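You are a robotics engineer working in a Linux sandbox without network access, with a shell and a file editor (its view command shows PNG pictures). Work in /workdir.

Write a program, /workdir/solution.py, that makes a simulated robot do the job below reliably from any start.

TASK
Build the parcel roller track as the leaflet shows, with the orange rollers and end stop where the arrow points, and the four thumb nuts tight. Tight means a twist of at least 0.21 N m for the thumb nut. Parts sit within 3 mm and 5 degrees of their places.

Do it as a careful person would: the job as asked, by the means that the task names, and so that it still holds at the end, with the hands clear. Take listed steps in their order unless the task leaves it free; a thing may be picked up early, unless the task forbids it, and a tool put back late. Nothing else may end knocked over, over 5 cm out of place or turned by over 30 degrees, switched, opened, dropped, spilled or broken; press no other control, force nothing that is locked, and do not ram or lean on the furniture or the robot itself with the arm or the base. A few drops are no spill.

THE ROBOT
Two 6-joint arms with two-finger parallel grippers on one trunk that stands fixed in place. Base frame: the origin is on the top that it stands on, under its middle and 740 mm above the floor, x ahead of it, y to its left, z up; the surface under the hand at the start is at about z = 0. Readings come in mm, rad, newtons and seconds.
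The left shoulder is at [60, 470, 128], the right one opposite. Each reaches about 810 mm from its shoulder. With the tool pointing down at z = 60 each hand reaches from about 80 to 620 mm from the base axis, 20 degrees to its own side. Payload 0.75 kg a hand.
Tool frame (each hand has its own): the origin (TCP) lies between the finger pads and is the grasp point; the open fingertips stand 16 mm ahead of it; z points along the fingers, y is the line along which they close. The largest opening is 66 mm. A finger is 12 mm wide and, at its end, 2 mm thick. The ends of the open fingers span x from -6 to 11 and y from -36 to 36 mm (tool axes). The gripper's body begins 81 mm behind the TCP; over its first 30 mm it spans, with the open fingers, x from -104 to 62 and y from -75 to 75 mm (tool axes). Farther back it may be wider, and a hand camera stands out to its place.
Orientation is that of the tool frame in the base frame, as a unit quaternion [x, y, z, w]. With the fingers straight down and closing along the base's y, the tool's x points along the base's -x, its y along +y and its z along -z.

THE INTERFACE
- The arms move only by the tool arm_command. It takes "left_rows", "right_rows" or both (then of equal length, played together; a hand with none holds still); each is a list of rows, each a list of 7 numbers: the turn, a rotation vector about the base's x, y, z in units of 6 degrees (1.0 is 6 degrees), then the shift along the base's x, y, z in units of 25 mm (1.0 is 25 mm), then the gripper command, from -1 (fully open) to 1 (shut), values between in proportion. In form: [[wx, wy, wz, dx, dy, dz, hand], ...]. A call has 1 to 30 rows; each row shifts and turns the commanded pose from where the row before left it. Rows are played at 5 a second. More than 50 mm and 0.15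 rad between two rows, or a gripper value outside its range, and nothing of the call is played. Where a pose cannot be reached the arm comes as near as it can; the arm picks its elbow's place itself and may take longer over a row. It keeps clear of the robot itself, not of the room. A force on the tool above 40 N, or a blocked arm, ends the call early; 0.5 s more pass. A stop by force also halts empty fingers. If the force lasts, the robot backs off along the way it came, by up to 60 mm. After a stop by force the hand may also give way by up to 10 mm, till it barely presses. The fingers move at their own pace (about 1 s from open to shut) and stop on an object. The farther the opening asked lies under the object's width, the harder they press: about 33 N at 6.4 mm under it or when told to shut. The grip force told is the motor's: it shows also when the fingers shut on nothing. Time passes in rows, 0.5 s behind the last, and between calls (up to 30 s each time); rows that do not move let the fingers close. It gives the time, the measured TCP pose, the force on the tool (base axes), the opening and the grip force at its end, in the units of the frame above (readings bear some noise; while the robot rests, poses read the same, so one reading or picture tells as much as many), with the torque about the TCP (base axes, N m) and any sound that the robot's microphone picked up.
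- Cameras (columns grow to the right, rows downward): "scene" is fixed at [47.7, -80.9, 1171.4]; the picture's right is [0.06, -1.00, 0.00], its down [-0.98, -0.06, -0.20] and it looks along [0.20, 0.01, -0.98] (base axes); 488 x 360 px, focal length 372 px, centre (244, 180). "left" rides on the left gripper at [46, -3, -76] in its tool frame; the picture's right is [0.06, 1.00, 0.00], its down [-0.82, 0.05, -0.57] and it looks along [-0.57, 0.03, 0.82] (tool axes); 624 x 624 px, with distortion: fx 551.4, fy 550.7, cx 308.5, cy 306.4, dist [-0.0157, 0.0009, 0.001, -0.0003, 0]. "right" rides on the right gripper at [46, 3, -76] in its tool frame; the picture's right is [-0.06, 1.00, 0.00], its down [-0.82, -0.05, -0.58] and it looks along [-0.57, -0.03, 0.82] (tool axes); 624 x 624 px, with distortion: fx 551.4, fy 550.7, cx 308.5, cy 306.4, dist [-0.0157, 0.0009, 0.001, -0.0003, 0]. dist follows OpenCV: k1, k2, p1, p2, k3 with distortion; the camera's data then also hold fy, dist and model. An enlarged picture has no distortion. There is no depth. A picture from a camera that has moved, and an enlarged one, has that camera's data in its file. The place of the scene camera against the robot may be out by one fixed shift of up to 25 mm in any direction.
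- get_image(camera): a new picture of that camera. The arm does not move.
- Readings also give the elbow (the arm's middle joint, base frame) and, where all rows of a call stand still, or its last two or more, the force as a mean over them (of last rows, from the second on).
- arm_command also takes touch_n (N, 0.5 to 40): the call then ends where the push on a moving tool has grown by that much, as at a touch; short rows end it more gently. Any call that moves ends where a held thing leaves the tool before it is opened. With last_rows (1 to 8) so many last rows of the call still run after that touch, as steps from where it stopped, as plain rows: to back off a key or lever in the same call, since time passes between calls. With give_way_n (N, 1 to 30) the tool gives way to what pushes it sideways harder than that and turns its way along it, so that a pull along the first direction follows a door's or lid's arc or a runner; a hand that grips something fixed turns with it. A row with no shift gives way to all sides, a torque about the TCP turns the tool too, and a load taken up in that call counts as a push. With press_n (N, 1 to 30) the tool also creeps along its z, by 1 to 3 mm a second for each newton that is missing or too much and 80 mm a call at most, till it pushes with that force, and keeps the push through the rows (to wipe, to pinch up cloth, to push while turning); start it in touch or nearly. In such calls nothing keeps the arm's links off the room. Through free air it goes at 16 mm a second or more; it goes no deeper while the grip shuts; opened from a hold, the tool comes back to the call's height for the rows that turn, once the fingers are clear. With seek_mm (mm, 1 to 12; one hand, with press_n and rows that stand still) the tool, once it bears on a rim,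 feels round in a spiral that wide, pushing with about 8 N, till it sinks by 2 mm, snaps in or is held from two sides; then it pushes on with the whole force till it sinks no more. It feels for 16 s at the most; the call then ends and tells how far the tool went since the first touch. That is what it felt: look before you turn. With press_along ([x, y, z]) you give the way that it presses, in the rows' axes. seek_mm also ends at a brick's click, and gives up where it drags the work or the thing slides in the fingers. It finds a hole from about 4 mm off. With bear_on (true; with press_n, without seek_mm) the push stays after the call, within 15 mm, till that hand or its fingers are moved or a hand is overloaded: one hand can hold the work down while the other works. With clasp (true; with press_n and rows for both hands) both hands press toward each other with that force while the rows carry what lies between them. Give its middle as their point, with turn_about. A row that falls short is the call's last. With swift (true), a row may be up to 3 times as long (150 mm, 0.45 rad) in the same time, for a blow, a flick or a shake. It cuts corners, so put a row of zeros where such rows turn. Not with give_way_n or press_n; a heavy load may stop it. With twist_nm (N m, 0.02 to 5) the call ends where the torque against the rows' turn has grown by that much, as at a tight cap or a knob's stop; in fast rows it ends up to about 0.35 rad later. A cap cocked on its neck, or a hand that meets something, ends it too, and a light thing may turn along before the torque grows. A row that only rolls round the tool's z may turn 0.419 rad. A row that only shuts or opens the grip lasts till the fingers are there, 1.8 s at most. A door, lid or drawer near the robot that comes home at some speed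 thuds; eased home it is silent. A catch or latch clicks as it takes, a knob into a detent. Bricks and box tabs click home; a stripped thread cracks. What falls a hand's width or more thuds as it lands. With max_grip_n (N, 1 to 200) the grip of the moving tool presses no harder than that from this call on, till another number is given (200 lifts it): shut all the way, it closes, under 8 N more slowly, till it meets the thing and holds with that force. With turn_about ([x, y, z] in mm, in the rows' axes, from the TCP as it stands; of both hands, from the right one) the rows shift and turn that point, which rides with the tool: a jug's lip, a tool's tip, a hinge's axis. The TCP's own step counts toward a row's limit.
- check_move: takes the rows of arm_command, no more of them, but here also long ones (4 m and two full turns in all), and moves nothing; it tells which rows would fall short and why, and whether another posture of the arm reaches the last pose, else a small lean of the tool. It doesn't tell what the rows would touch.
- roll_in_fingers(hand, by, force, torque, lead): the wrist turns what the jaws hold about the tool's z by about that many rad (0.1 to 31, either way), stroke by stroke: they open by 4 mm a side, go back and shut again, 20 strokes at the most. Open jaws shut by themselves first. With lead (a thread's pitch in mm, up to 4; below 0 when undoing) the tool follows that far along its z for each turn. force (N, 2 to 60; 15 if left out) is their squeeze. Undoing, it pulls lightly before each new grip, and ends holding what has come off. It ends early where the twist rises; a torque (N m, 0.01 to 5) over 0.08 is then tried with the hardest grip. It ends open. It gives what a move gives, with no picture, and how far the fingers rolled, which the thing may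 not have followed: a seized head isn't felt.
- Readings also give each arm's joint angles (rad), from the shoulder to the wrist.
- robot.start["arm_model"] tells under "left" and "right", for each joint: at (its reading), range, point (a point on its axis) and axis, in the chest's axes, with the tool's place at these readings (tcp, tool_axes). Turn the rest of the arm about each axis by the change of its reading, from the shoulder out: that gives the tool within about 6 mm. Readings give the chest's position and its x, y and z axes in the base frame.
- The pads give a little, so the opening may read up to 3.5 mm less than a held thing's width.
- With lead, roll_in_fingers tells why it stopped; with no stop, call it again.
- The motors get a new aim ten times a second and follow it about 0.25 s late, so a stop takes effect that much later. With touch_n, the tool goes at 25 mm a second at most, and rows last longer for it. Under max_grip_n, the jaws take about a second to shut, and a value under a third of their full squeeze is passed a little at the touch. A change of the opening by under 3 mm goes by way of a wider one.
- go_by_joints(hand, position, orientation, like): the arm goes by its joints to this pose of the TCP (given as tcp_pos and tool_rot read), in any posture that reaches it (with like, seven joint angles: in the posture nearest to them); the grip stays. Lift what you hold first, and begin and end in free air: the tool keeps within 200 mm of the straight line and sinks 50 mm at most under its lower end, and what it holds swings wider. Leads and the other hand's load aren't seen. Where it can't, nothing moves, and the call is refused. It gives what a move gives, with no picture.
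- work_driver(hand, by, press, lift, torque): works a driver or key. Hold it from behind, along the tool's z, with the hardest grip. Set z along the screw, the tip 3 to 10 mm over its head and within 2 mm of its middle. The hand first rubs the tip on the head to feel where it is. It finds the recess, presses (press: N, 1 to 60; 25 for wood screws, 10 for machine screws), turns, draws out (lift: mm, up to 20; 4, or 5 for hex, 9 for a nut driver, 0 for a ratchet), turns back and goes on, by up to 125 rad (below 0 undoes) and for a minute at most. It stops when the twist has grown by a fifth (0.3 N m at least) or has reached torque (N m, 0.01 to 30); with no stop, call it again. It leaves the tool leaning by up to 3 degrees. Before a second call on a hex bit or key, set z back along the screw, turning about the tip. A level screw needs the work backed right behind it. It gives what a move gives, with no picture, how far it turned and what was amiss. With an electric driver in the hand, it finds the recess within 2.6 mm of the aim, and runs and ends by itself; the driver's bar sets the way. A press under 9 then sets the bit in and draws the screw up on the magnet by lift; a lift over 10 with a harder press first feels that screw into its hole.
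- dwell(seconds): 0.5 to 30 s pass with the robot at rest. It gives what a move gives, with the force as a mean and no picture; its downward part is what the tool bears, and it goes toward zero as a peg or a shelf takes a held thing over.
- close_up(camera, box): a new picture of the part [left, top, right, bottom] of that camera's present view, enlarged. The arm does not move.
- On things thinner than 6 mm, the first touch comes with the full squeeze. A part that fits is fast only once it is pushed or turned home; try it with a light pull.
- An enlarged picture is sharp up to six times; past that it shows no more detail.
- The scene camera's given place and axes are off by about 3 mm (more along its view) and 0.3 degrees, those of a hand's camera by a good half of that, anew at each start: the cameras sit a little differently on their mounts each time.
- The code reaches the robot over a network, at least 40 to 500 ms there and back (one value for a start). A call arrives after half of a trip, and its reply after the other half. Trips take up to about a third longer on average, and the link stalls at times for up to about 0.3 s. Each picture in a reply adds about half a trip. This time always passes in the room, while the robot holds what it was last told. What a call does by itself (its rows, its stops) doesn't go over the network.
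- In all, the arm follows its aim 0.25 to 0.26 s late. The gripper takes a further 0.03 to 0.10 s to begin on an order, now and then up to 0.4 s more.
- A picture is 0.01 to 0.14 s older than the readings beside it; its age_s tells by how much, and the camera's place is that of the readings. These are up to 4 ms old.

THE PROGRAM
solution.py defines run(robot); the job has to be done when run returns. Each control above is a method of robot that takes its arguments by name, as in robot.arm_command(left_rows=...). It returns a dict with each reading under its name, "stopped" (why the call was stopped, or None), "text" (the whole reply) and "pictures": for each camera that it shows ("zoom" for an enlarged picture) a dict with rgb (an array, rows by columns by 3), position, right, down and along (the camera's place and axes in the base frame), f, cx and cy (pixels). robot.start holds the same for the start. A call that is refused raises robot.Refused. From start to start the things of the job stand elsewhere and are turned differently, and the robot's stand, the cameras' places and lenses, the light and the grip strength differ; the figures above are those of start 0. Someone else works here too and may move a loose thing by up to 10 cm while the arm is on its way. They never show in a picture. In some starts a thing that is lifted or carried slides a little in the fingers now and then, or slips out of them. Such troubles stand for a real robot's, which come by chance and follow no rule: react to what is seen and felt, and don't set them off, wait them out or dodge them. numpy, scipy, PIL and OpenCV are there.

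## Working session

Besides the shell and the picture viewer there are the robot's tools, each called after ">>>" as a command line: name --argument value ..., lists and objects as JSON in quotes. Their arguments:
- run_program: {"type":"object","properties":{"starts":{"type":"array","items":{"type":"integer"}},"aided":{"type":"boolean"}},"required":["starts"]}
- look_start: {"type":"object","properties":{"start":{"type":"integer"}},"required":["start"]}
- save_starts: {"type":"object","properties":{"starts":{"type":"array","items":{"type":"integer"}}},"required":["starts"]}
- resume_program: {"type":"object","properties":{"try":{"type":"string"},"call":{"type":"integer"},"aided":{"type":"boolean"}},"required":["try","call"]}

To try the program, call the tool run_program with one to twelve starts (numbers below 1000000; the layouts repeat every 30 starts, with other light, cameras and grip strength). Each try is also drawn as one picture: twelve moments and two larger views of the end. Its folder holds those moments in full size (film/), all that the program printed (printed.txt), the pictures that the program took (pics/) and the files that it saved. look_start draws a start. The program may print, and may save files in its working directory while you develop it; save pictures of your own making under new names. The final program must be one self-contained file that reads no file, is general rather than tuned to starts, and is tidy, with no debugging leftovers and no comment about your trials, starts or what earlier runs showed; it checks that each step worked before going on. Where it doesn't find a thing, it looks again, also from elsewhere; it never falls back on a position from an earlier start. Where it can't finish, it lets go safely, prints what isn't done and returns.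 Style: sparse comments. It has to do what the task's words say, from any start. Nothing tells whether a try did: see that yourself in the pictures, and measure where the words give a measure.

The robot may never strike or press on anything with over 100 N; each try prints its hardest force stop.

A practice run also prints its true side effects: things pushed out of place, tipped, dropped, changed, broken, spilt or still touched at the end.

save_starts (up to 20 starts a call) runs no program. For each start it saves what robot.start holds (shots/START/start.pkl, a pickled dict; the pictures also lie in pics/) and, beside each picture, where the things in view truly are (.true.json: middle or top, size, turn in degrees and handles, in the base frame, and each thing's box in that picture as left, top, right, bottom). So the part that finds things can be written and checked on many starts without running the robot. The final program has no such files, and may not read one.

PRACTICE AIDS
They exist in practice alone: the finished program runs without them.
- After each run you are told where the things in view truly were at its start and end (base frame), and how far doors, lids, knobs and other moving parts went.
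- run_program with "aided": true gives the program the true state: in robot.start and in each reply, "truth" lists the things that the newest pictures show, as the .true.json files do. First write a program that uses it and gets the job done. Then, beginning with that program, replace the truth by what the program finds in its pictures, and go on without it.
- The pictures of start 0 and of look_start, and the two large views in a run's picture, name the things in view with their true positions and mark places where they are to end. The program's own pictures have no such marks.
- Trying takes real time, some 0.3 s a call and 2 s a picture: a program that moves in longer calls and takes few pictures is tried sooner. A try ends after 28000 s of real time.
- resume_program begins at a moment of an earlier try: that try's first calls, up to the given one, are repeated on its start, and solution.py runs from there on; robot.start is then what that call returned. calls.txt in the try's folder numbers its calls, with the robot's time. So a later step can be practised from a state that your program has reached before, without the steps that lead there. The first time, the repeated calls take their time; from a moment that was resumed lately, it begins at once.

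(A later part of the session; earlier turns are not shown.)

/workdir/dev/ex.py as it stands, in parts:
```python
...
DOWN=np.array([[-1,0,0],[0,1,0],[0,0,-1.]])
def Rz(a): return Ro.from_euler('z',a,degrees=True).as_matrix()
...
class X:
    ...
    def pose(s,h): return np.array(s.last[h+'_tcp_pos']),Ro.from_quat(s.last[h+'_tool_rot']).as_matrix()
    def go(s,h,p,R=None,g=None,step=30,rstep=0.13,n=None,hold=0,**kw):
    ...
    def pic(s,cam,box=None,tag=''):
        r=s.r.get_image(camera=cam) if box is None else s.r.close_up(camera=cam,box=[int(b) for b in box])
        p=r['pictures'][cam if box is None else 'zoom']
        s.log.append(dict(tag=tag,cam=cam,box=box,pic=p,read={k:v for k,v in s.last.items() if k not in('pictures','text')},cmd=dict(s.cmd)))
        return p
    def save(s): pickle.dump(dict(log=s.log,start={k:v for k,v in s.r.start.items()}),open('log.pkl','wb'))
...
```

View /workdir/view/a.png

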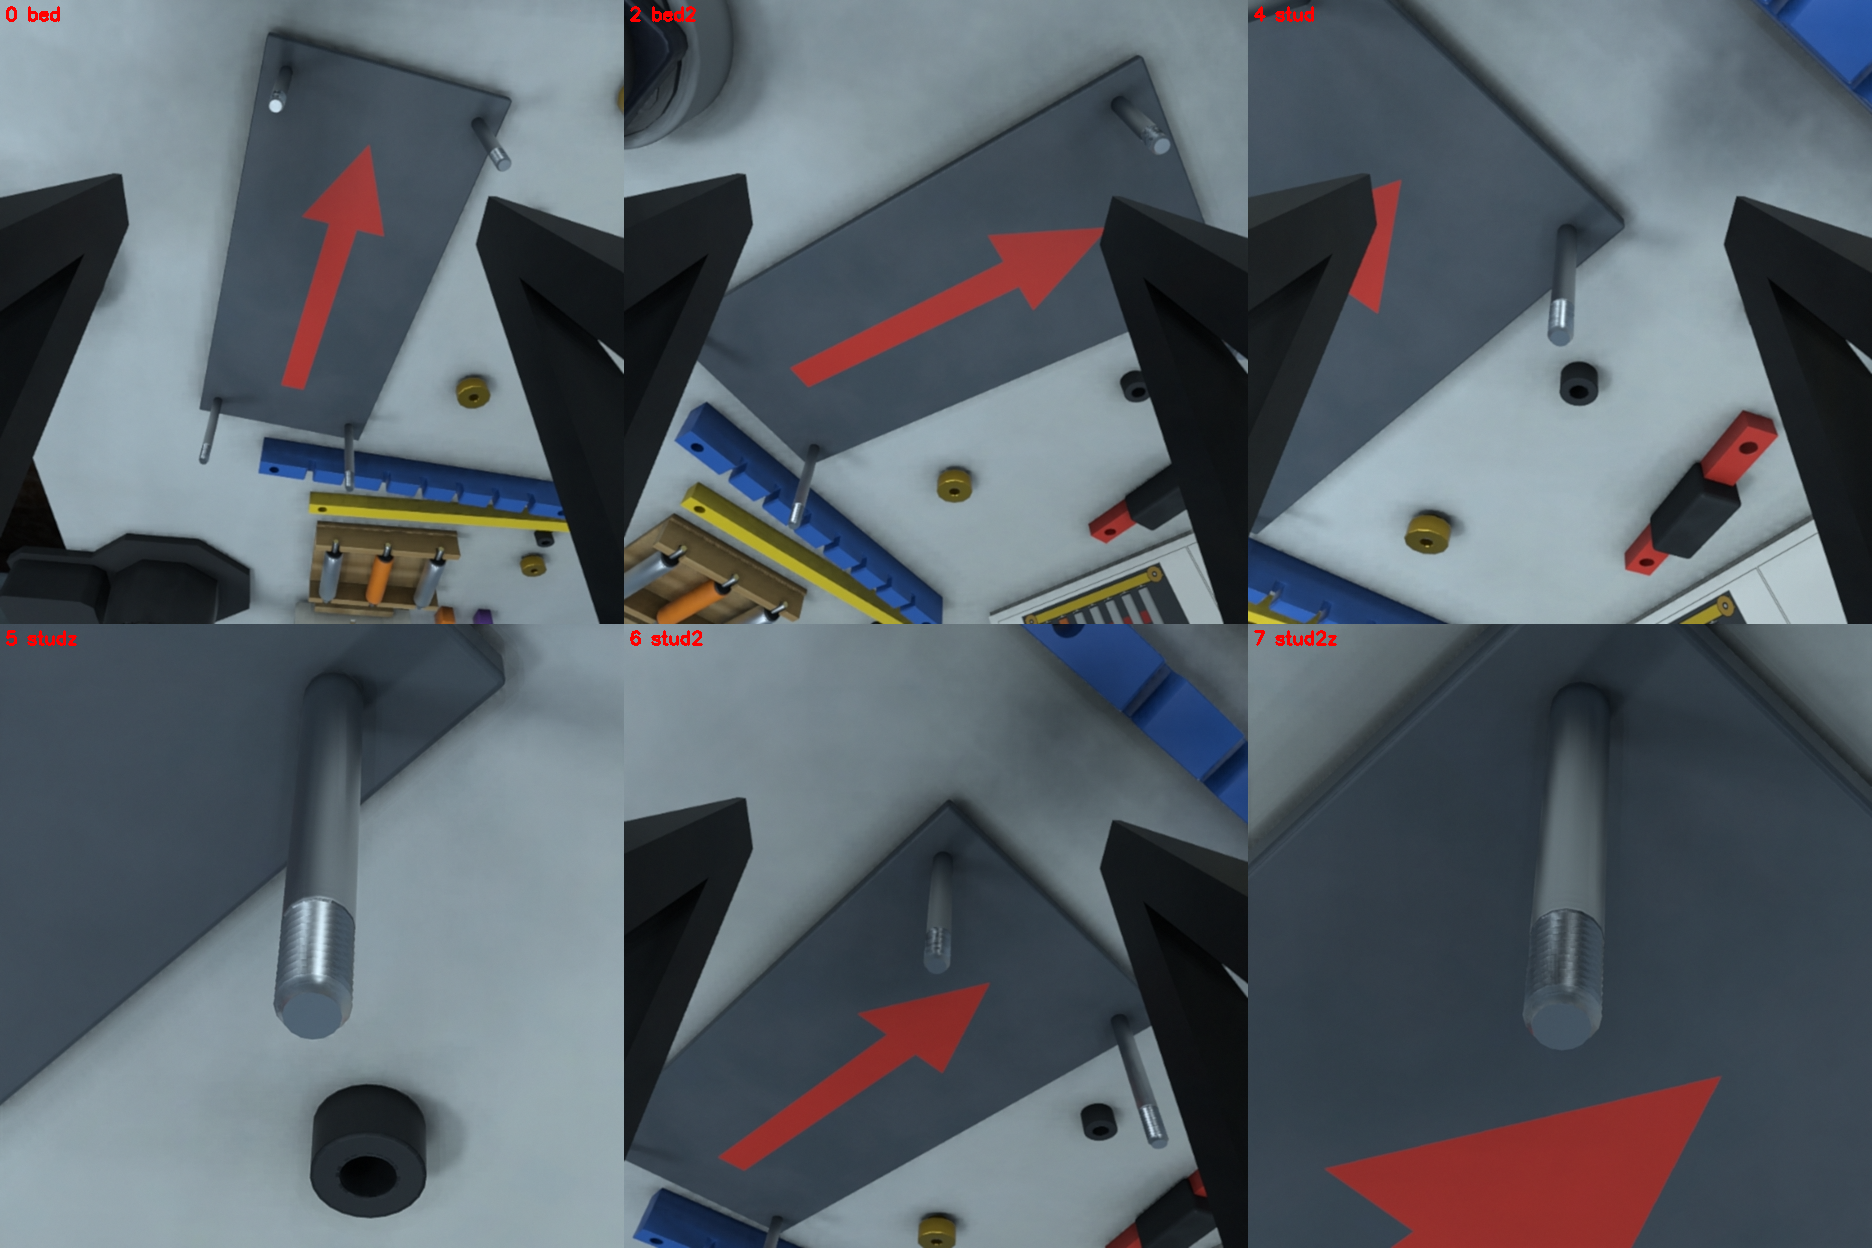

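View /workdir/view/b.png

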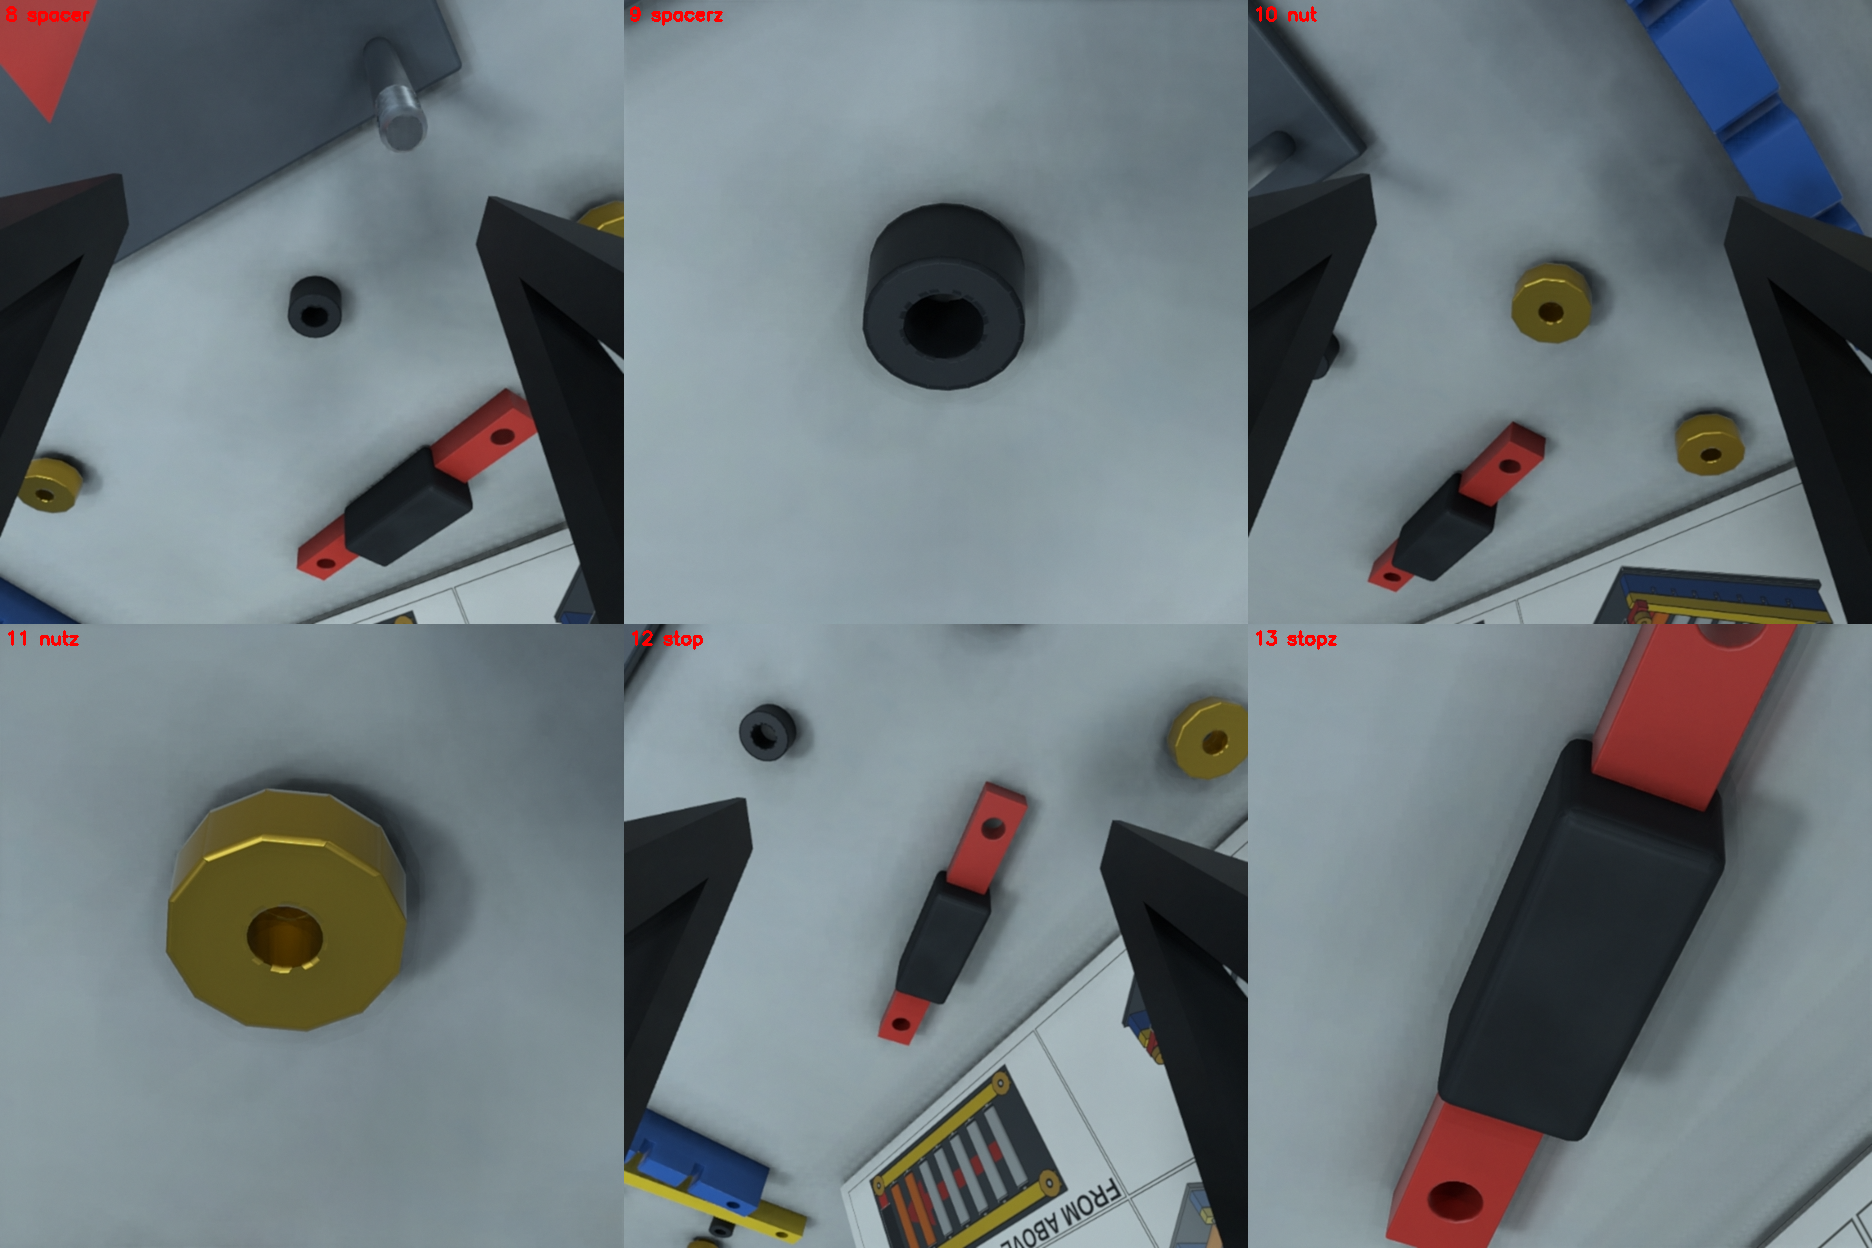

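View /workdir/view/c.png

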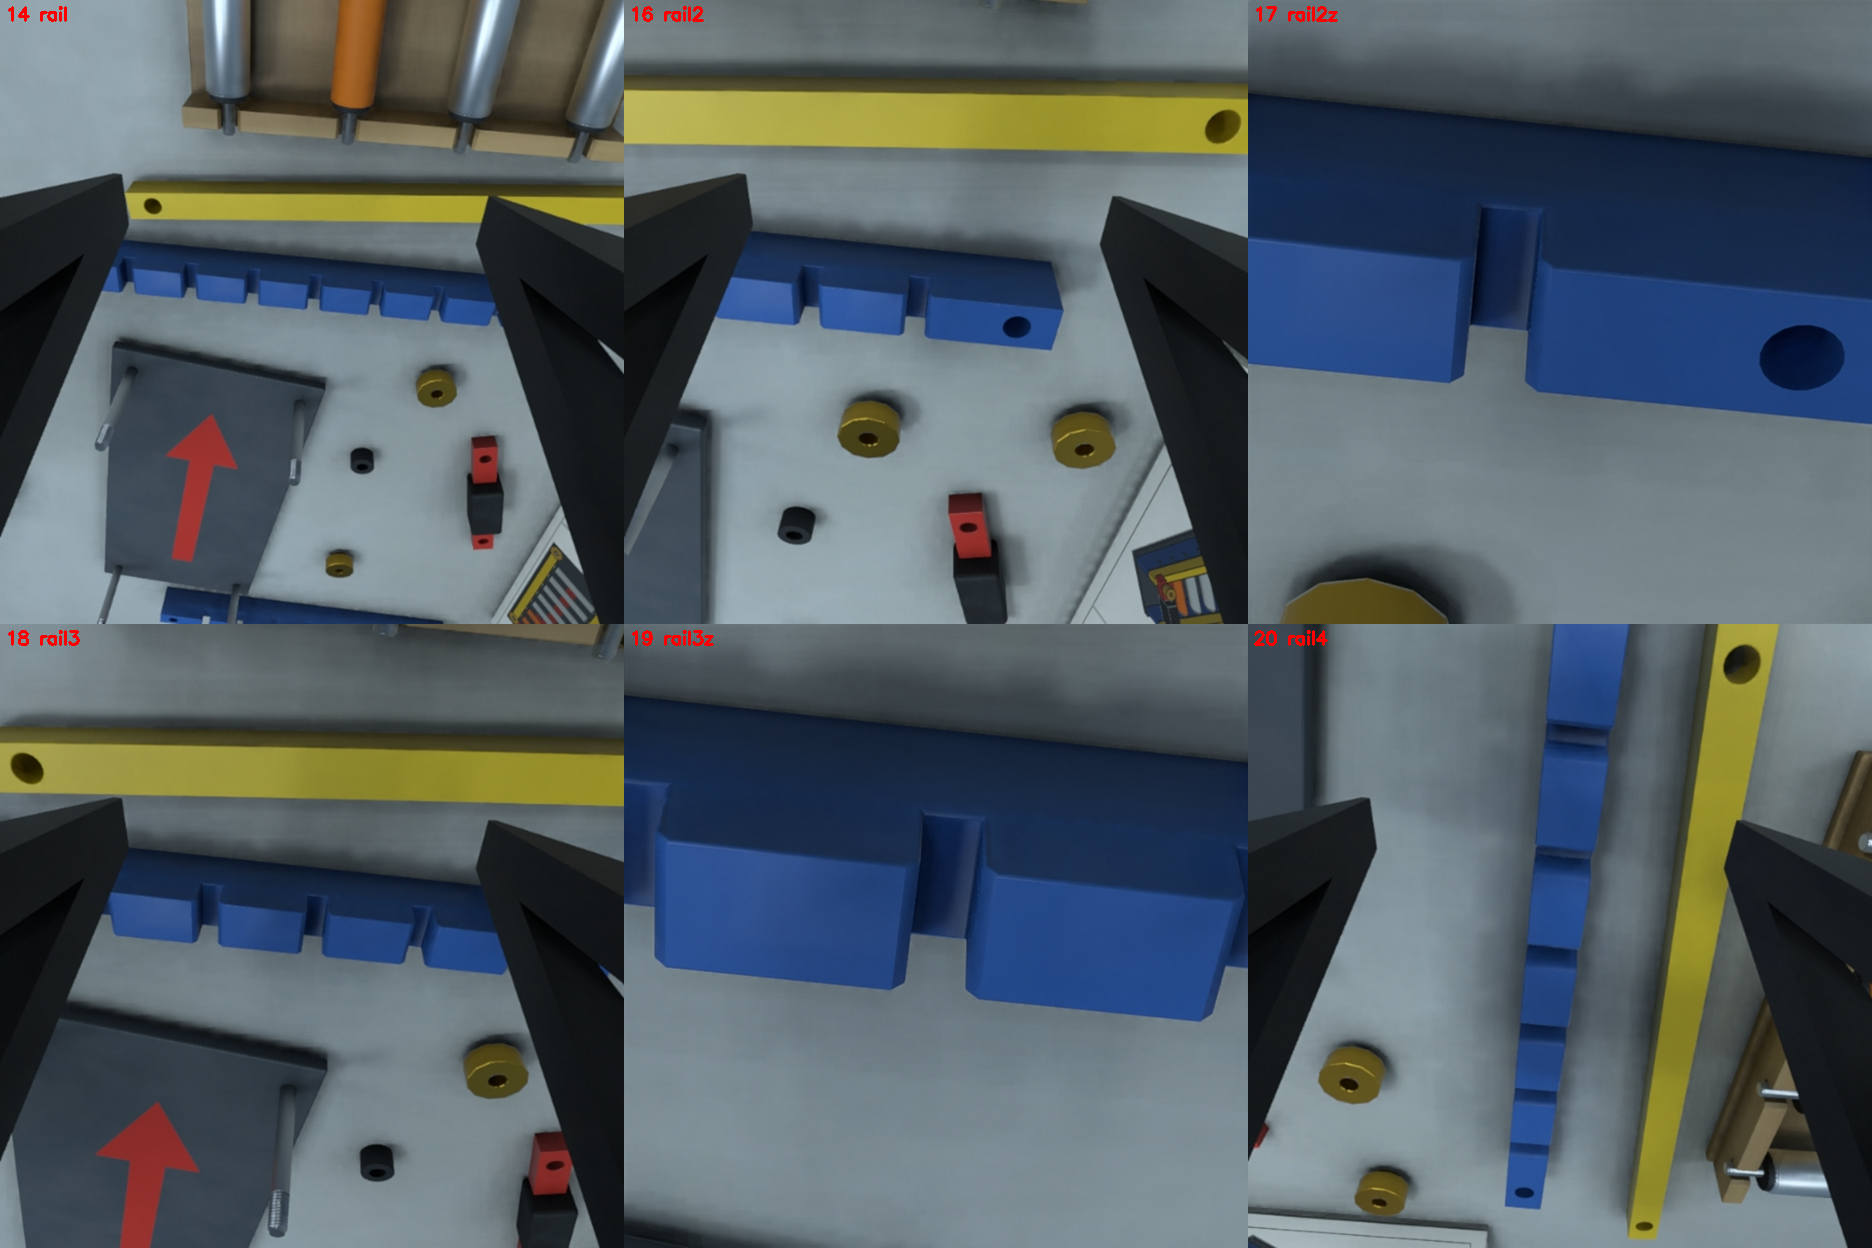

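View /workdir/view/d.png

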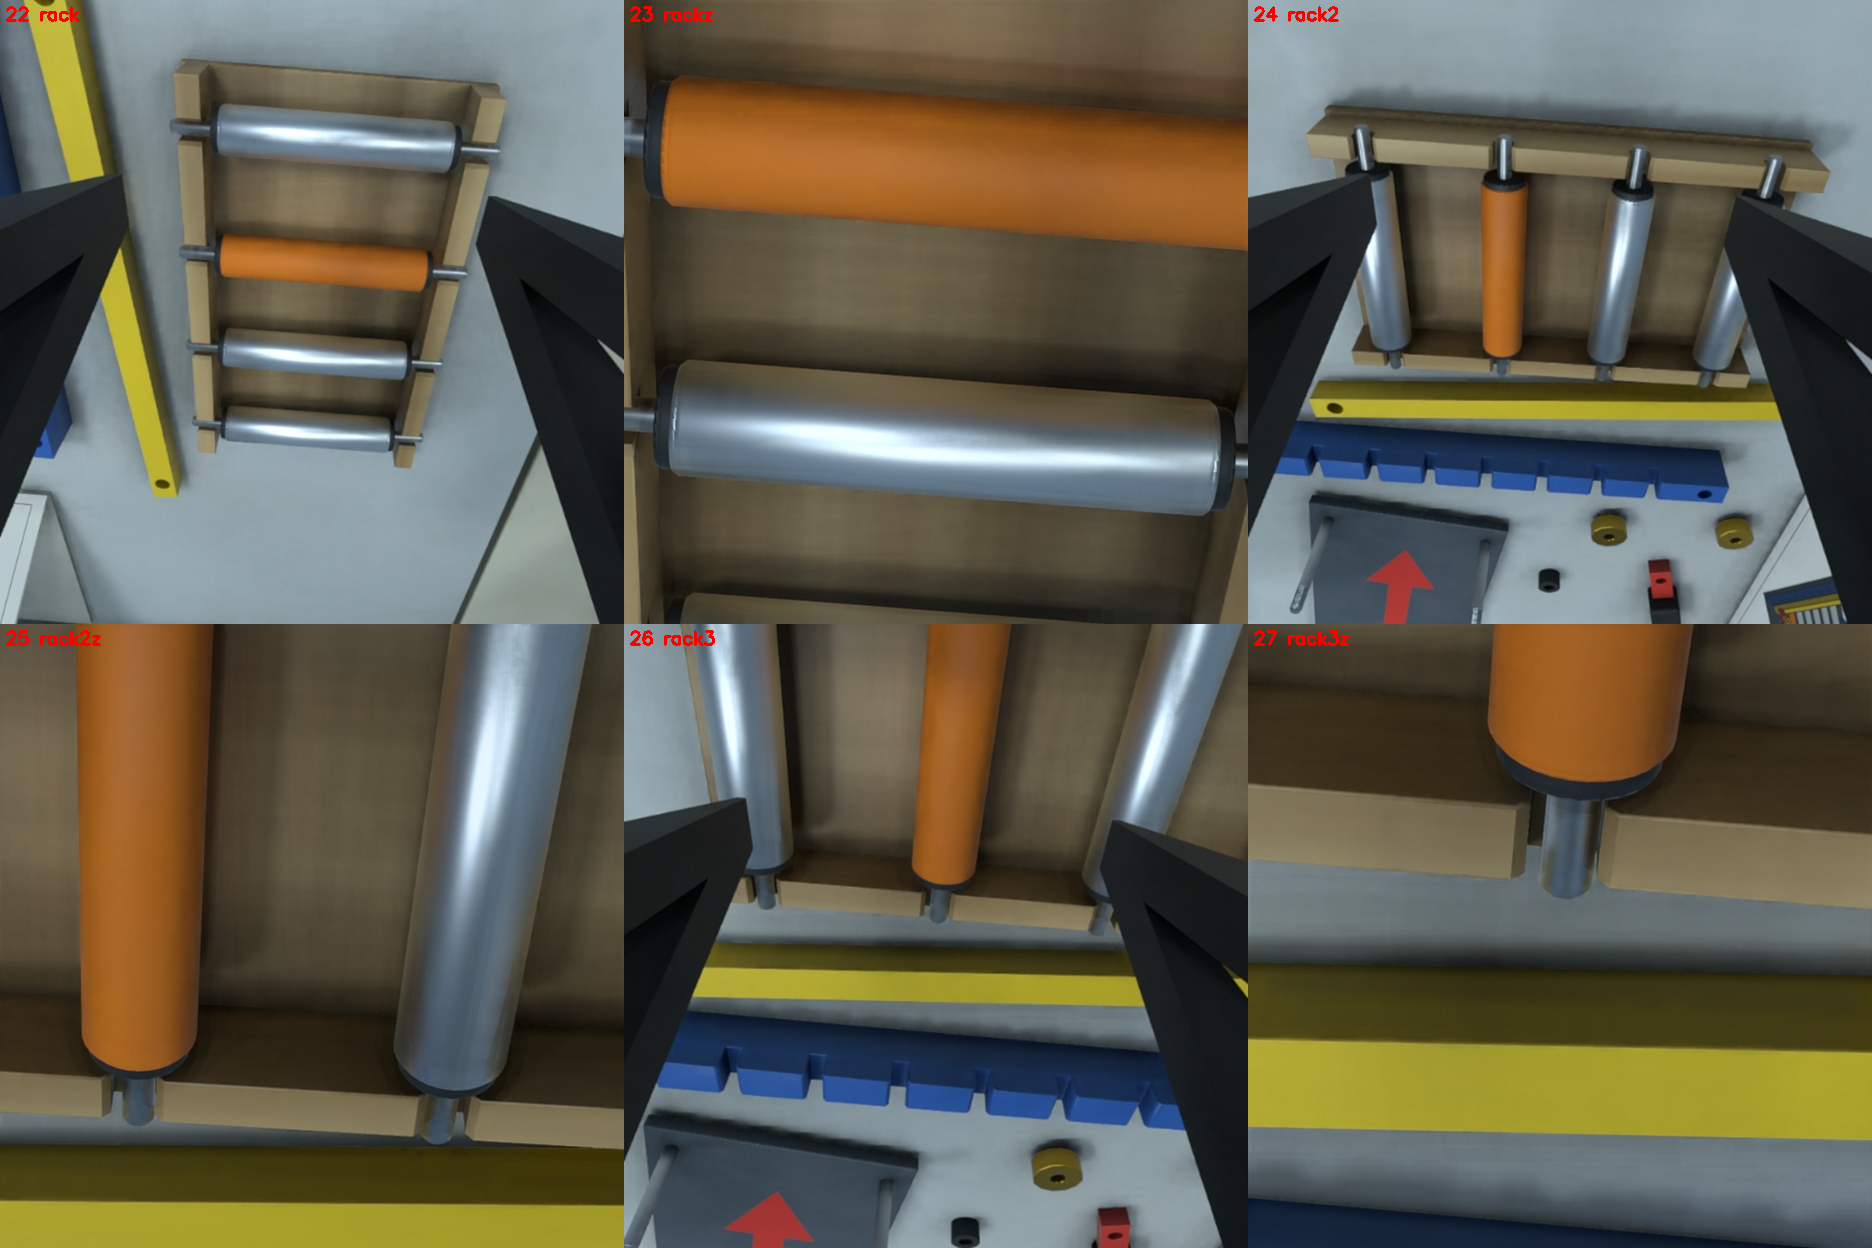

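```bash
cd /workdir; cat > dev/g0.py <<'E'
import json,numpy as np,pickle
from scipy.optimize import least_squares
from scipy.spatial.transform import Rotation as Ro
p=json.load(open('runs/003_start0/pics/006_zoom.json'))
def bp(p,uv,z):
    d=np.array(p['along'])+np.array(p['right'])*(uv[0]-p['cx'])/p['f']+np.array(p['down'])*(uv[1]-p['cy'])/p['f']
    o=np.array(p['position']); return o+d*(z-o[2])/d[2]
C=np.array([bp(p,u,8) for u in [(100,77),(444,158),(408,324),(49,239)]])
c=C.mean(0); ex=(C[0]+C[3]-C[1]-C[2]); ex/=np.linalg.norm(ex); ey=np.cross([0,0,1],ex)
print(c,np.degrees(np.arctan2(ex[1],ex[0])))
f=lambda P:np.round([(P-c)@ex,(P-c)@ey],1)
print([f(x) for x in C])
print([f(bp(p,u,78)) for u in [(97,77),(427,155),(396,296),(57,216)]])
print([f(bp(p,u,8)) for u in [(123,168),(197,152),(181,216),(194,174),(187,195),(371,215),(367,237)]])
L=pickle.load(open('runs/005_start0/log.pkl','rb'))['log']
print({k:v for k,v in L[0]['pic'].items() if k!='rgb'})
print({k:v for k,v in L[1]['pic'].items() if k!='rgb'})
E
python3 dev/g0.py; python3 -c "
import cv2,pickle,numpy as np
L=pickle.load(open('runs/005_start0/log.pkl','rb'))['log']
a=L[0]['pic']['rgb'][130:210,330:410]; b=L[17]['pic']['rgb'][190:270,200:280]; c=L[16]['pic']['rgb'][250:330,370:450]
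cv2.imwrite('view/a.png',cv2.resize(np.hstack([a,b,c])[:,:,::-1],None,fx=7,fy=7,interpolation=cv2.INTER_NEAREST))
print(L[0]['pic']['rgb'][200,300:325]); print(L[16]['pic']['rgb'][335:350,350])
"
```

```text
[228.03124768   0.62786983   8.        ] 79.876670276533
[array([156.7, -75.5]), array([-158.5,  -74.7]), array([-159.7,   74.7]), array([161.5,  75.5])]
[array([143. , -60.5]), array([-141.4,  -59.6]), array([-142.4,   60.3]), array([143.8,  60.9])]
[array([115.1,  -0.3]), array([ 55.2, -29.4]), array([54.5, 29.2]), array([52.8, -9.7]), array([54.1,  9.9]), array([-107.2,  -10.3]), array([-108.2,    9.4])]
{'position': array([206.9, 234.7, 350.6]), 'right': array([ 0.9978,  0.0657, -0.0088]), 'down': array([ 0.0588, -0.8146,  0.577 ]), 'along': array([ 0.0306, -0.5763, -0.8167]), 'f': 551.4, 'cx': 308.5, 'cy': 306.4, 'fy': 550.7, 'dist': array([-0.0157,  0.0009,  0.001 , -0.0003,  0.    ]), 'model': 'radial', 'age_s': 0.05}
{'position': array([206.9, 234.7, 350.5]), 'right': array([ 0.9978,  0.0657, -0.0089]), 'down': array([ 0.0588, -0.8147,  0.577 ]), 'along': array([ 0.0306, -0.5762, -0.8167]), 'f': 1650.2, 'cx': 301.3, 'cy': 295.3, 'age_s': 0.027}
[[ 58  72  81]
 [ 58  72  81]
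 [ 58  70  81]
 [ 58  71  81]
 [ 57  70  80]
 [ 58  70  80]
 [ 58  70  80]
 [ 59  71  81]
 [ 60  72  82]
 [ 60  72  82]
 [ 60  72  82]
 [ 60  72  81]
 [ 61  72  81]
 [ 63  71  81]
 [ 67  68  77]
 [ 79  67  75]
 [ 97  65  72]
 [118  64  68]
 [131  59  61]
 [139  56  56]
 [143  54  54]
 [144  54  53]
 [143  52  52]
 [144  54  53]
 [145  54  53]]
[[ 37  75 141]
 [ 37  75 142]
 [ 37  75 142]
 [ 37  75 142]
 [ 35  73 140]
 [ 37  74 139]
 [ 41  75 134]
 [ 59  86 131]
 [ 93 113 141]
 [113 129 144]
 [118 132 141]
 [119 134 139]
 [118 133 138]
 [119 133 139]
 [119 133 139]]
```

View /workdir/view/a.png

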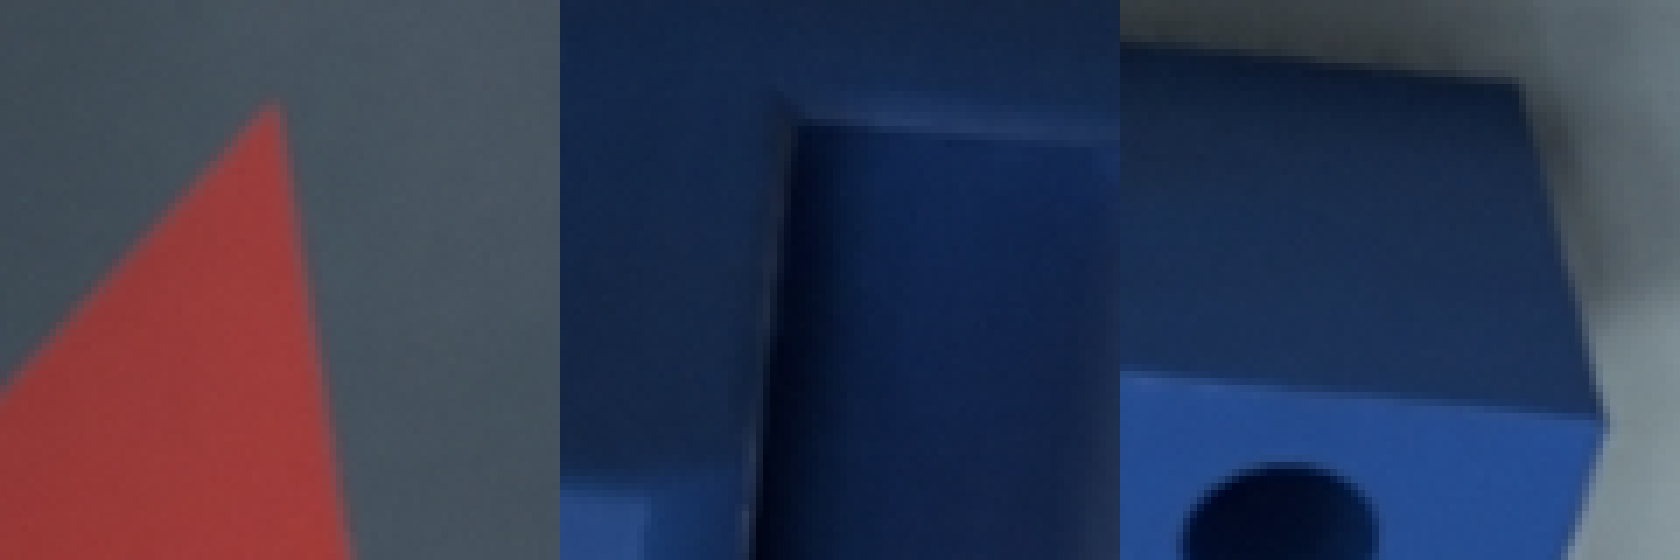

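```bash
cd /workdir; cat > solution.py <<'E'
import sys; sys.path.insert(0,'/workdir/dev')
from ex import *
def run(robot):
    x=X(robot); h='left'
    R=Rz(-90)@DOWN; p=np.array([230,170,200.])
    x.go(h,p,R,hold=2)
    def show(t):
        q,Q=x.pose(h); c,C=x.cmd[h]
        print(t,'%.1f'%x.last['time'],'cmd',np.round(c-p,2),'read',np.round(q-p,2),'rot',np.round(np.degrees(Ro.from_matrix(Q@R.T).as_rotvec()),2),'F',x.last[h+'_force'])
    show('s')
    for i in range(4): x.go(h,p); show('zero')
    for i in range(3): x.last=robot.dwell(seconds=2); show('dw')
    for ax in range(3):
        c=p.copy()
        for d in [1]*8+[-1]*12+[1]*4:
            c[ax]+=d; x.go(h,c.copy()); show('ax%d'%ax); x.pic(h,tag='ax%d'%ax)
    x.save()
E
```

```text
(no output)
```

>>> run_program --starts '[0]' --aided true

```text
start 0: the program ran to its end; ended at 78 s after 152 calls; force stops 0; side effects: none; picture: runs/006_start0/film.png
truly, at the start (base frame, mm): track bed middle [218.0, 5.0, 39.0], turned 80.0 degrees; notched rail middle [306.0, 244.0, 15.0], turned 179.0 degrees; guide bar middle [355.0, 298.0, 8.0], turned 4.0 degrees; spacer middle [356.0, 67.0, 6.0], turned -172.0 degrees; notched rail middle [329.0, -208.0, 15.0], turned -7.0 degrees; guide bar middle [381.0, -270.0, 8.0], turned 0.0 degrees; spacer middle [486.0, -307.0, 6.0], turned -76.0 degrees; end stop middle [464.0, 29.0, 12.0], turned 14.0 degrees; steel roller middle [257.0, 400.0, 24.0], turned 0.0 degrees; steel roller middle [257.0, -380.0, 24.0], turned 0.0 degrees; steel roller middle [369.0, 400.0, 24.0], turned 0.0 degrees; steel roller middle [371.0, -380.0, 24.0], turned 0.0 degrees; steel roller middle [425.0, 400.0, 24.0], turned 0.0 degrees; brake roller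 middle [315.0, 400.0, 24.0], turned 0.0 degrees; brake roller middle [313.0, -380.0, 24.0], turned 0.0 degrees; thumb nut middle [493.0, 162.0, 8.0], turned -48.0 degrees
truly, at the end (base frame, mm): track bed middle [218.0, 5.0, 39.0], turned 80.0 degrees; notched rail middle [306.0, 244.0, 15.0], turned 179.0 degrees; guide bar middle [355.0, 298.0, 8.0], turned 4.0 degrees; notched rail middle [329.0, -208.0, 15.0], turned -7.0 degrees; guide bar middle [381.0, -270.0, 8.0], turned 0.0 degrees; spacer middle [486.0, -307.0, 6.0], turned -76.0 degrees; end stop middle [464.0, 29.0, 12.0], turned 14.0 degrees; steel roller middle [257.0, -380.0, 24.0], turned 0.0 degrees; steel roller middle [369.0, 400.0, 24.0], turned 0.0 degrees; steel roller middle [371.0, -380.0, 24.0], turned 0.0 degrees; steel roller middle [425.0, 400.0, 24.0], turned 0.0 degrees; brake roller middle [315.0, 400.0, 24.0], turned 0.0 degrees; brake roller middle [313.0, -380.0, 24.0], turned 0.0 degrees; thumb nut middle [493.0, 162.0, 8.0], turned -48.0 degrees; thumb nut middle [397.0, 158.0, 8.0], turned -150.0 degrees; thumb nut middle [354.0, -93.0, 8.0], turned -161.0 degrees
ead [-0.8 -1.1 -0.6] rot [0.08 1.05 0.16] F [-1.5, 2.2, -1.4]
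ax1 55.0 cmd [ 0. -2.  0.] read [-0.8 -1.2 -0.5] rot [-0.    1.13  0.16] F [-1.2, 0.7, -1.2]
ax1 55.8 cmd [ 0. -1.  0.] read [-0.8 -1.2 -0.5] rot [-0.    1.13  0.16] F [0.2, -1.2, -0.8]
ax1 56.7 cmd [0. 0. 0.] read [-0.5 -0.9 -0.5] rot [-0.    1.13 -0.  ] F [0.3, -1.3, 1.1]
ax2 57.6 cmd [0. 0. 1.] read [-0.7 -0.6 -0.5] rot [ 0.08  1.05 -0.  ] F [0.5, -2.8, -0.8]
ax2 58.5 cmd [0. 0. 2.] read [-1.3  0.4 -0.4] rot [ 0.24  1.22 -0.  ] F [0.2, -0.3, -0.8]
ax2 59.3 cmd [0. 0. 3.] read [-1.3  0.4 -0.3] rot [ 0.24  1.22 -0.  ] F [1.4, -1.2, -1.0]
ax2 60.2 cmd [0. 0. 4.] read [-1.6  0.9  0.1] rot [ 0.49  1.3  -0.  ] F [-0.1, -0.1, -1.8]
ax2 61.1 cmd [0. 0. 5.] read [-1.9  1.4  0.3] rot [ 0.57  1.38 -0.  ] F [0.5, 0.6, -1.2]
ax2 62.0 cmd [0. 0. 6.] read [-1.9  1.4  0.5] rot [ 0.57  1.38 -0.  ] F [-0.6, 0.5, -2.5]
ax2 62.8 cmd [0. 0. 7.] read [-2.1  1.8  1.3] rot [ 0.73  1.54 -0.  ] F [0.2, 1.2, -2.7]
ax2 63.7 cmd [0. 0. 8.] read [-1.8  1.6  2.3] rot [ 0.73  1.54 -0.  ] F [0.6, 0.7, -1.8]
ax2 64.6 cmd [0. 0. 7.] read [-1.8  1.5  2.5] rot [ 0.57  1.38 -0.  ] F [-0.2, 0.3, -0.7]
ax2 65.5 cmd [0. 0. 6.] read [-1.7  1.3  2.7] rot [ 0.57  1.38 -0.  ] F [0.7, -0.4, -0.8]
ax2 66.4 cmd [0. 0. 5.] read [-1.4  1.1  2.6] rot [ 0.32  1.3  -0.  ] F [1.3, -0.4, 0.4]
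ax2 67.2 cmd [0. 0. 4.] read [-1.1  0.6  2.6] rot [ 0.32  1.13 -0.  ] F [1.2, -1.3, 0.6]
ax2 68.1 cmd [0. 0. 3.] read [-1.   0.   2.7] rot [ 0.08  1.22 -0.  ] F [0.5, -2.6, 1.3]
ax2 69.0 cmd [0. 0. 2.] read [-0.9 -0.1  1.9] rot [ 0.08  1.05 -0.  ] F [1.1, -1.6, 1.8]
ax2 69.9 cmd [0. 0. 1.] read [-0.9 -0.2  1.1] rot [ 0.08  1.05 -0.  ] F [0.9, -2.7, 1.2]
ax2 70.8 cmd [0. 0. 0.] read [-0.8 -0.3  0.6] rot [-0.    1.13 -0.  ] F [0.7, -2.5, 1.6]
ax2 71.6 cmd [ 0.  0. -1.] read [-0.8 -0.2 -0.6] rot [-0.    1.13  0.16] F [1.7, -2.9, 1.9]
ax2 72.5 cmd [ 0.  0. -2.] read [-0.9  0.2 -1.8] rot [-0.    0.97  0.16] F [1.5, -1.9, 1.5]
ax2 73.4 cmd [ 0.  0. -3.] read [-1.   0.3 -1.9] rot [-0.    1.13  0.16] F [1.5, -1.8, 1.2]
ax2 74.2 cmd [ 0.  0. -4.] read [-0.9  0.2 -2.9] rot [-0.    0.97  0.16] F [0.7, -2.2, 1.3]
ax2 75.1 cmd [ 0.  0. -3.] read [-1.   0.2 -3. ] rot [-0.    1.13  0.16] F [1.2, -1.5, 1.1]
ax2 76.0 cmd [ 0.  0. -2.] read [-1.   0.4 -3.1] rot [-0.    1.13  0.16] F [-0.4, 0.8, -0.2]
ax2 76.9 cmd [ 0.  0. -1.] read [-1.1  0.4 -3. ] rot [-0.    1.13  0.16] F [0.7, 1.0, 0.5]
ax2 77.8 cmd [0. 0. 0.] read [-1.3  0.9 -3.1] rot [0.08 1.22 0.16] F [-0.1, 1.1, -0.5]
```

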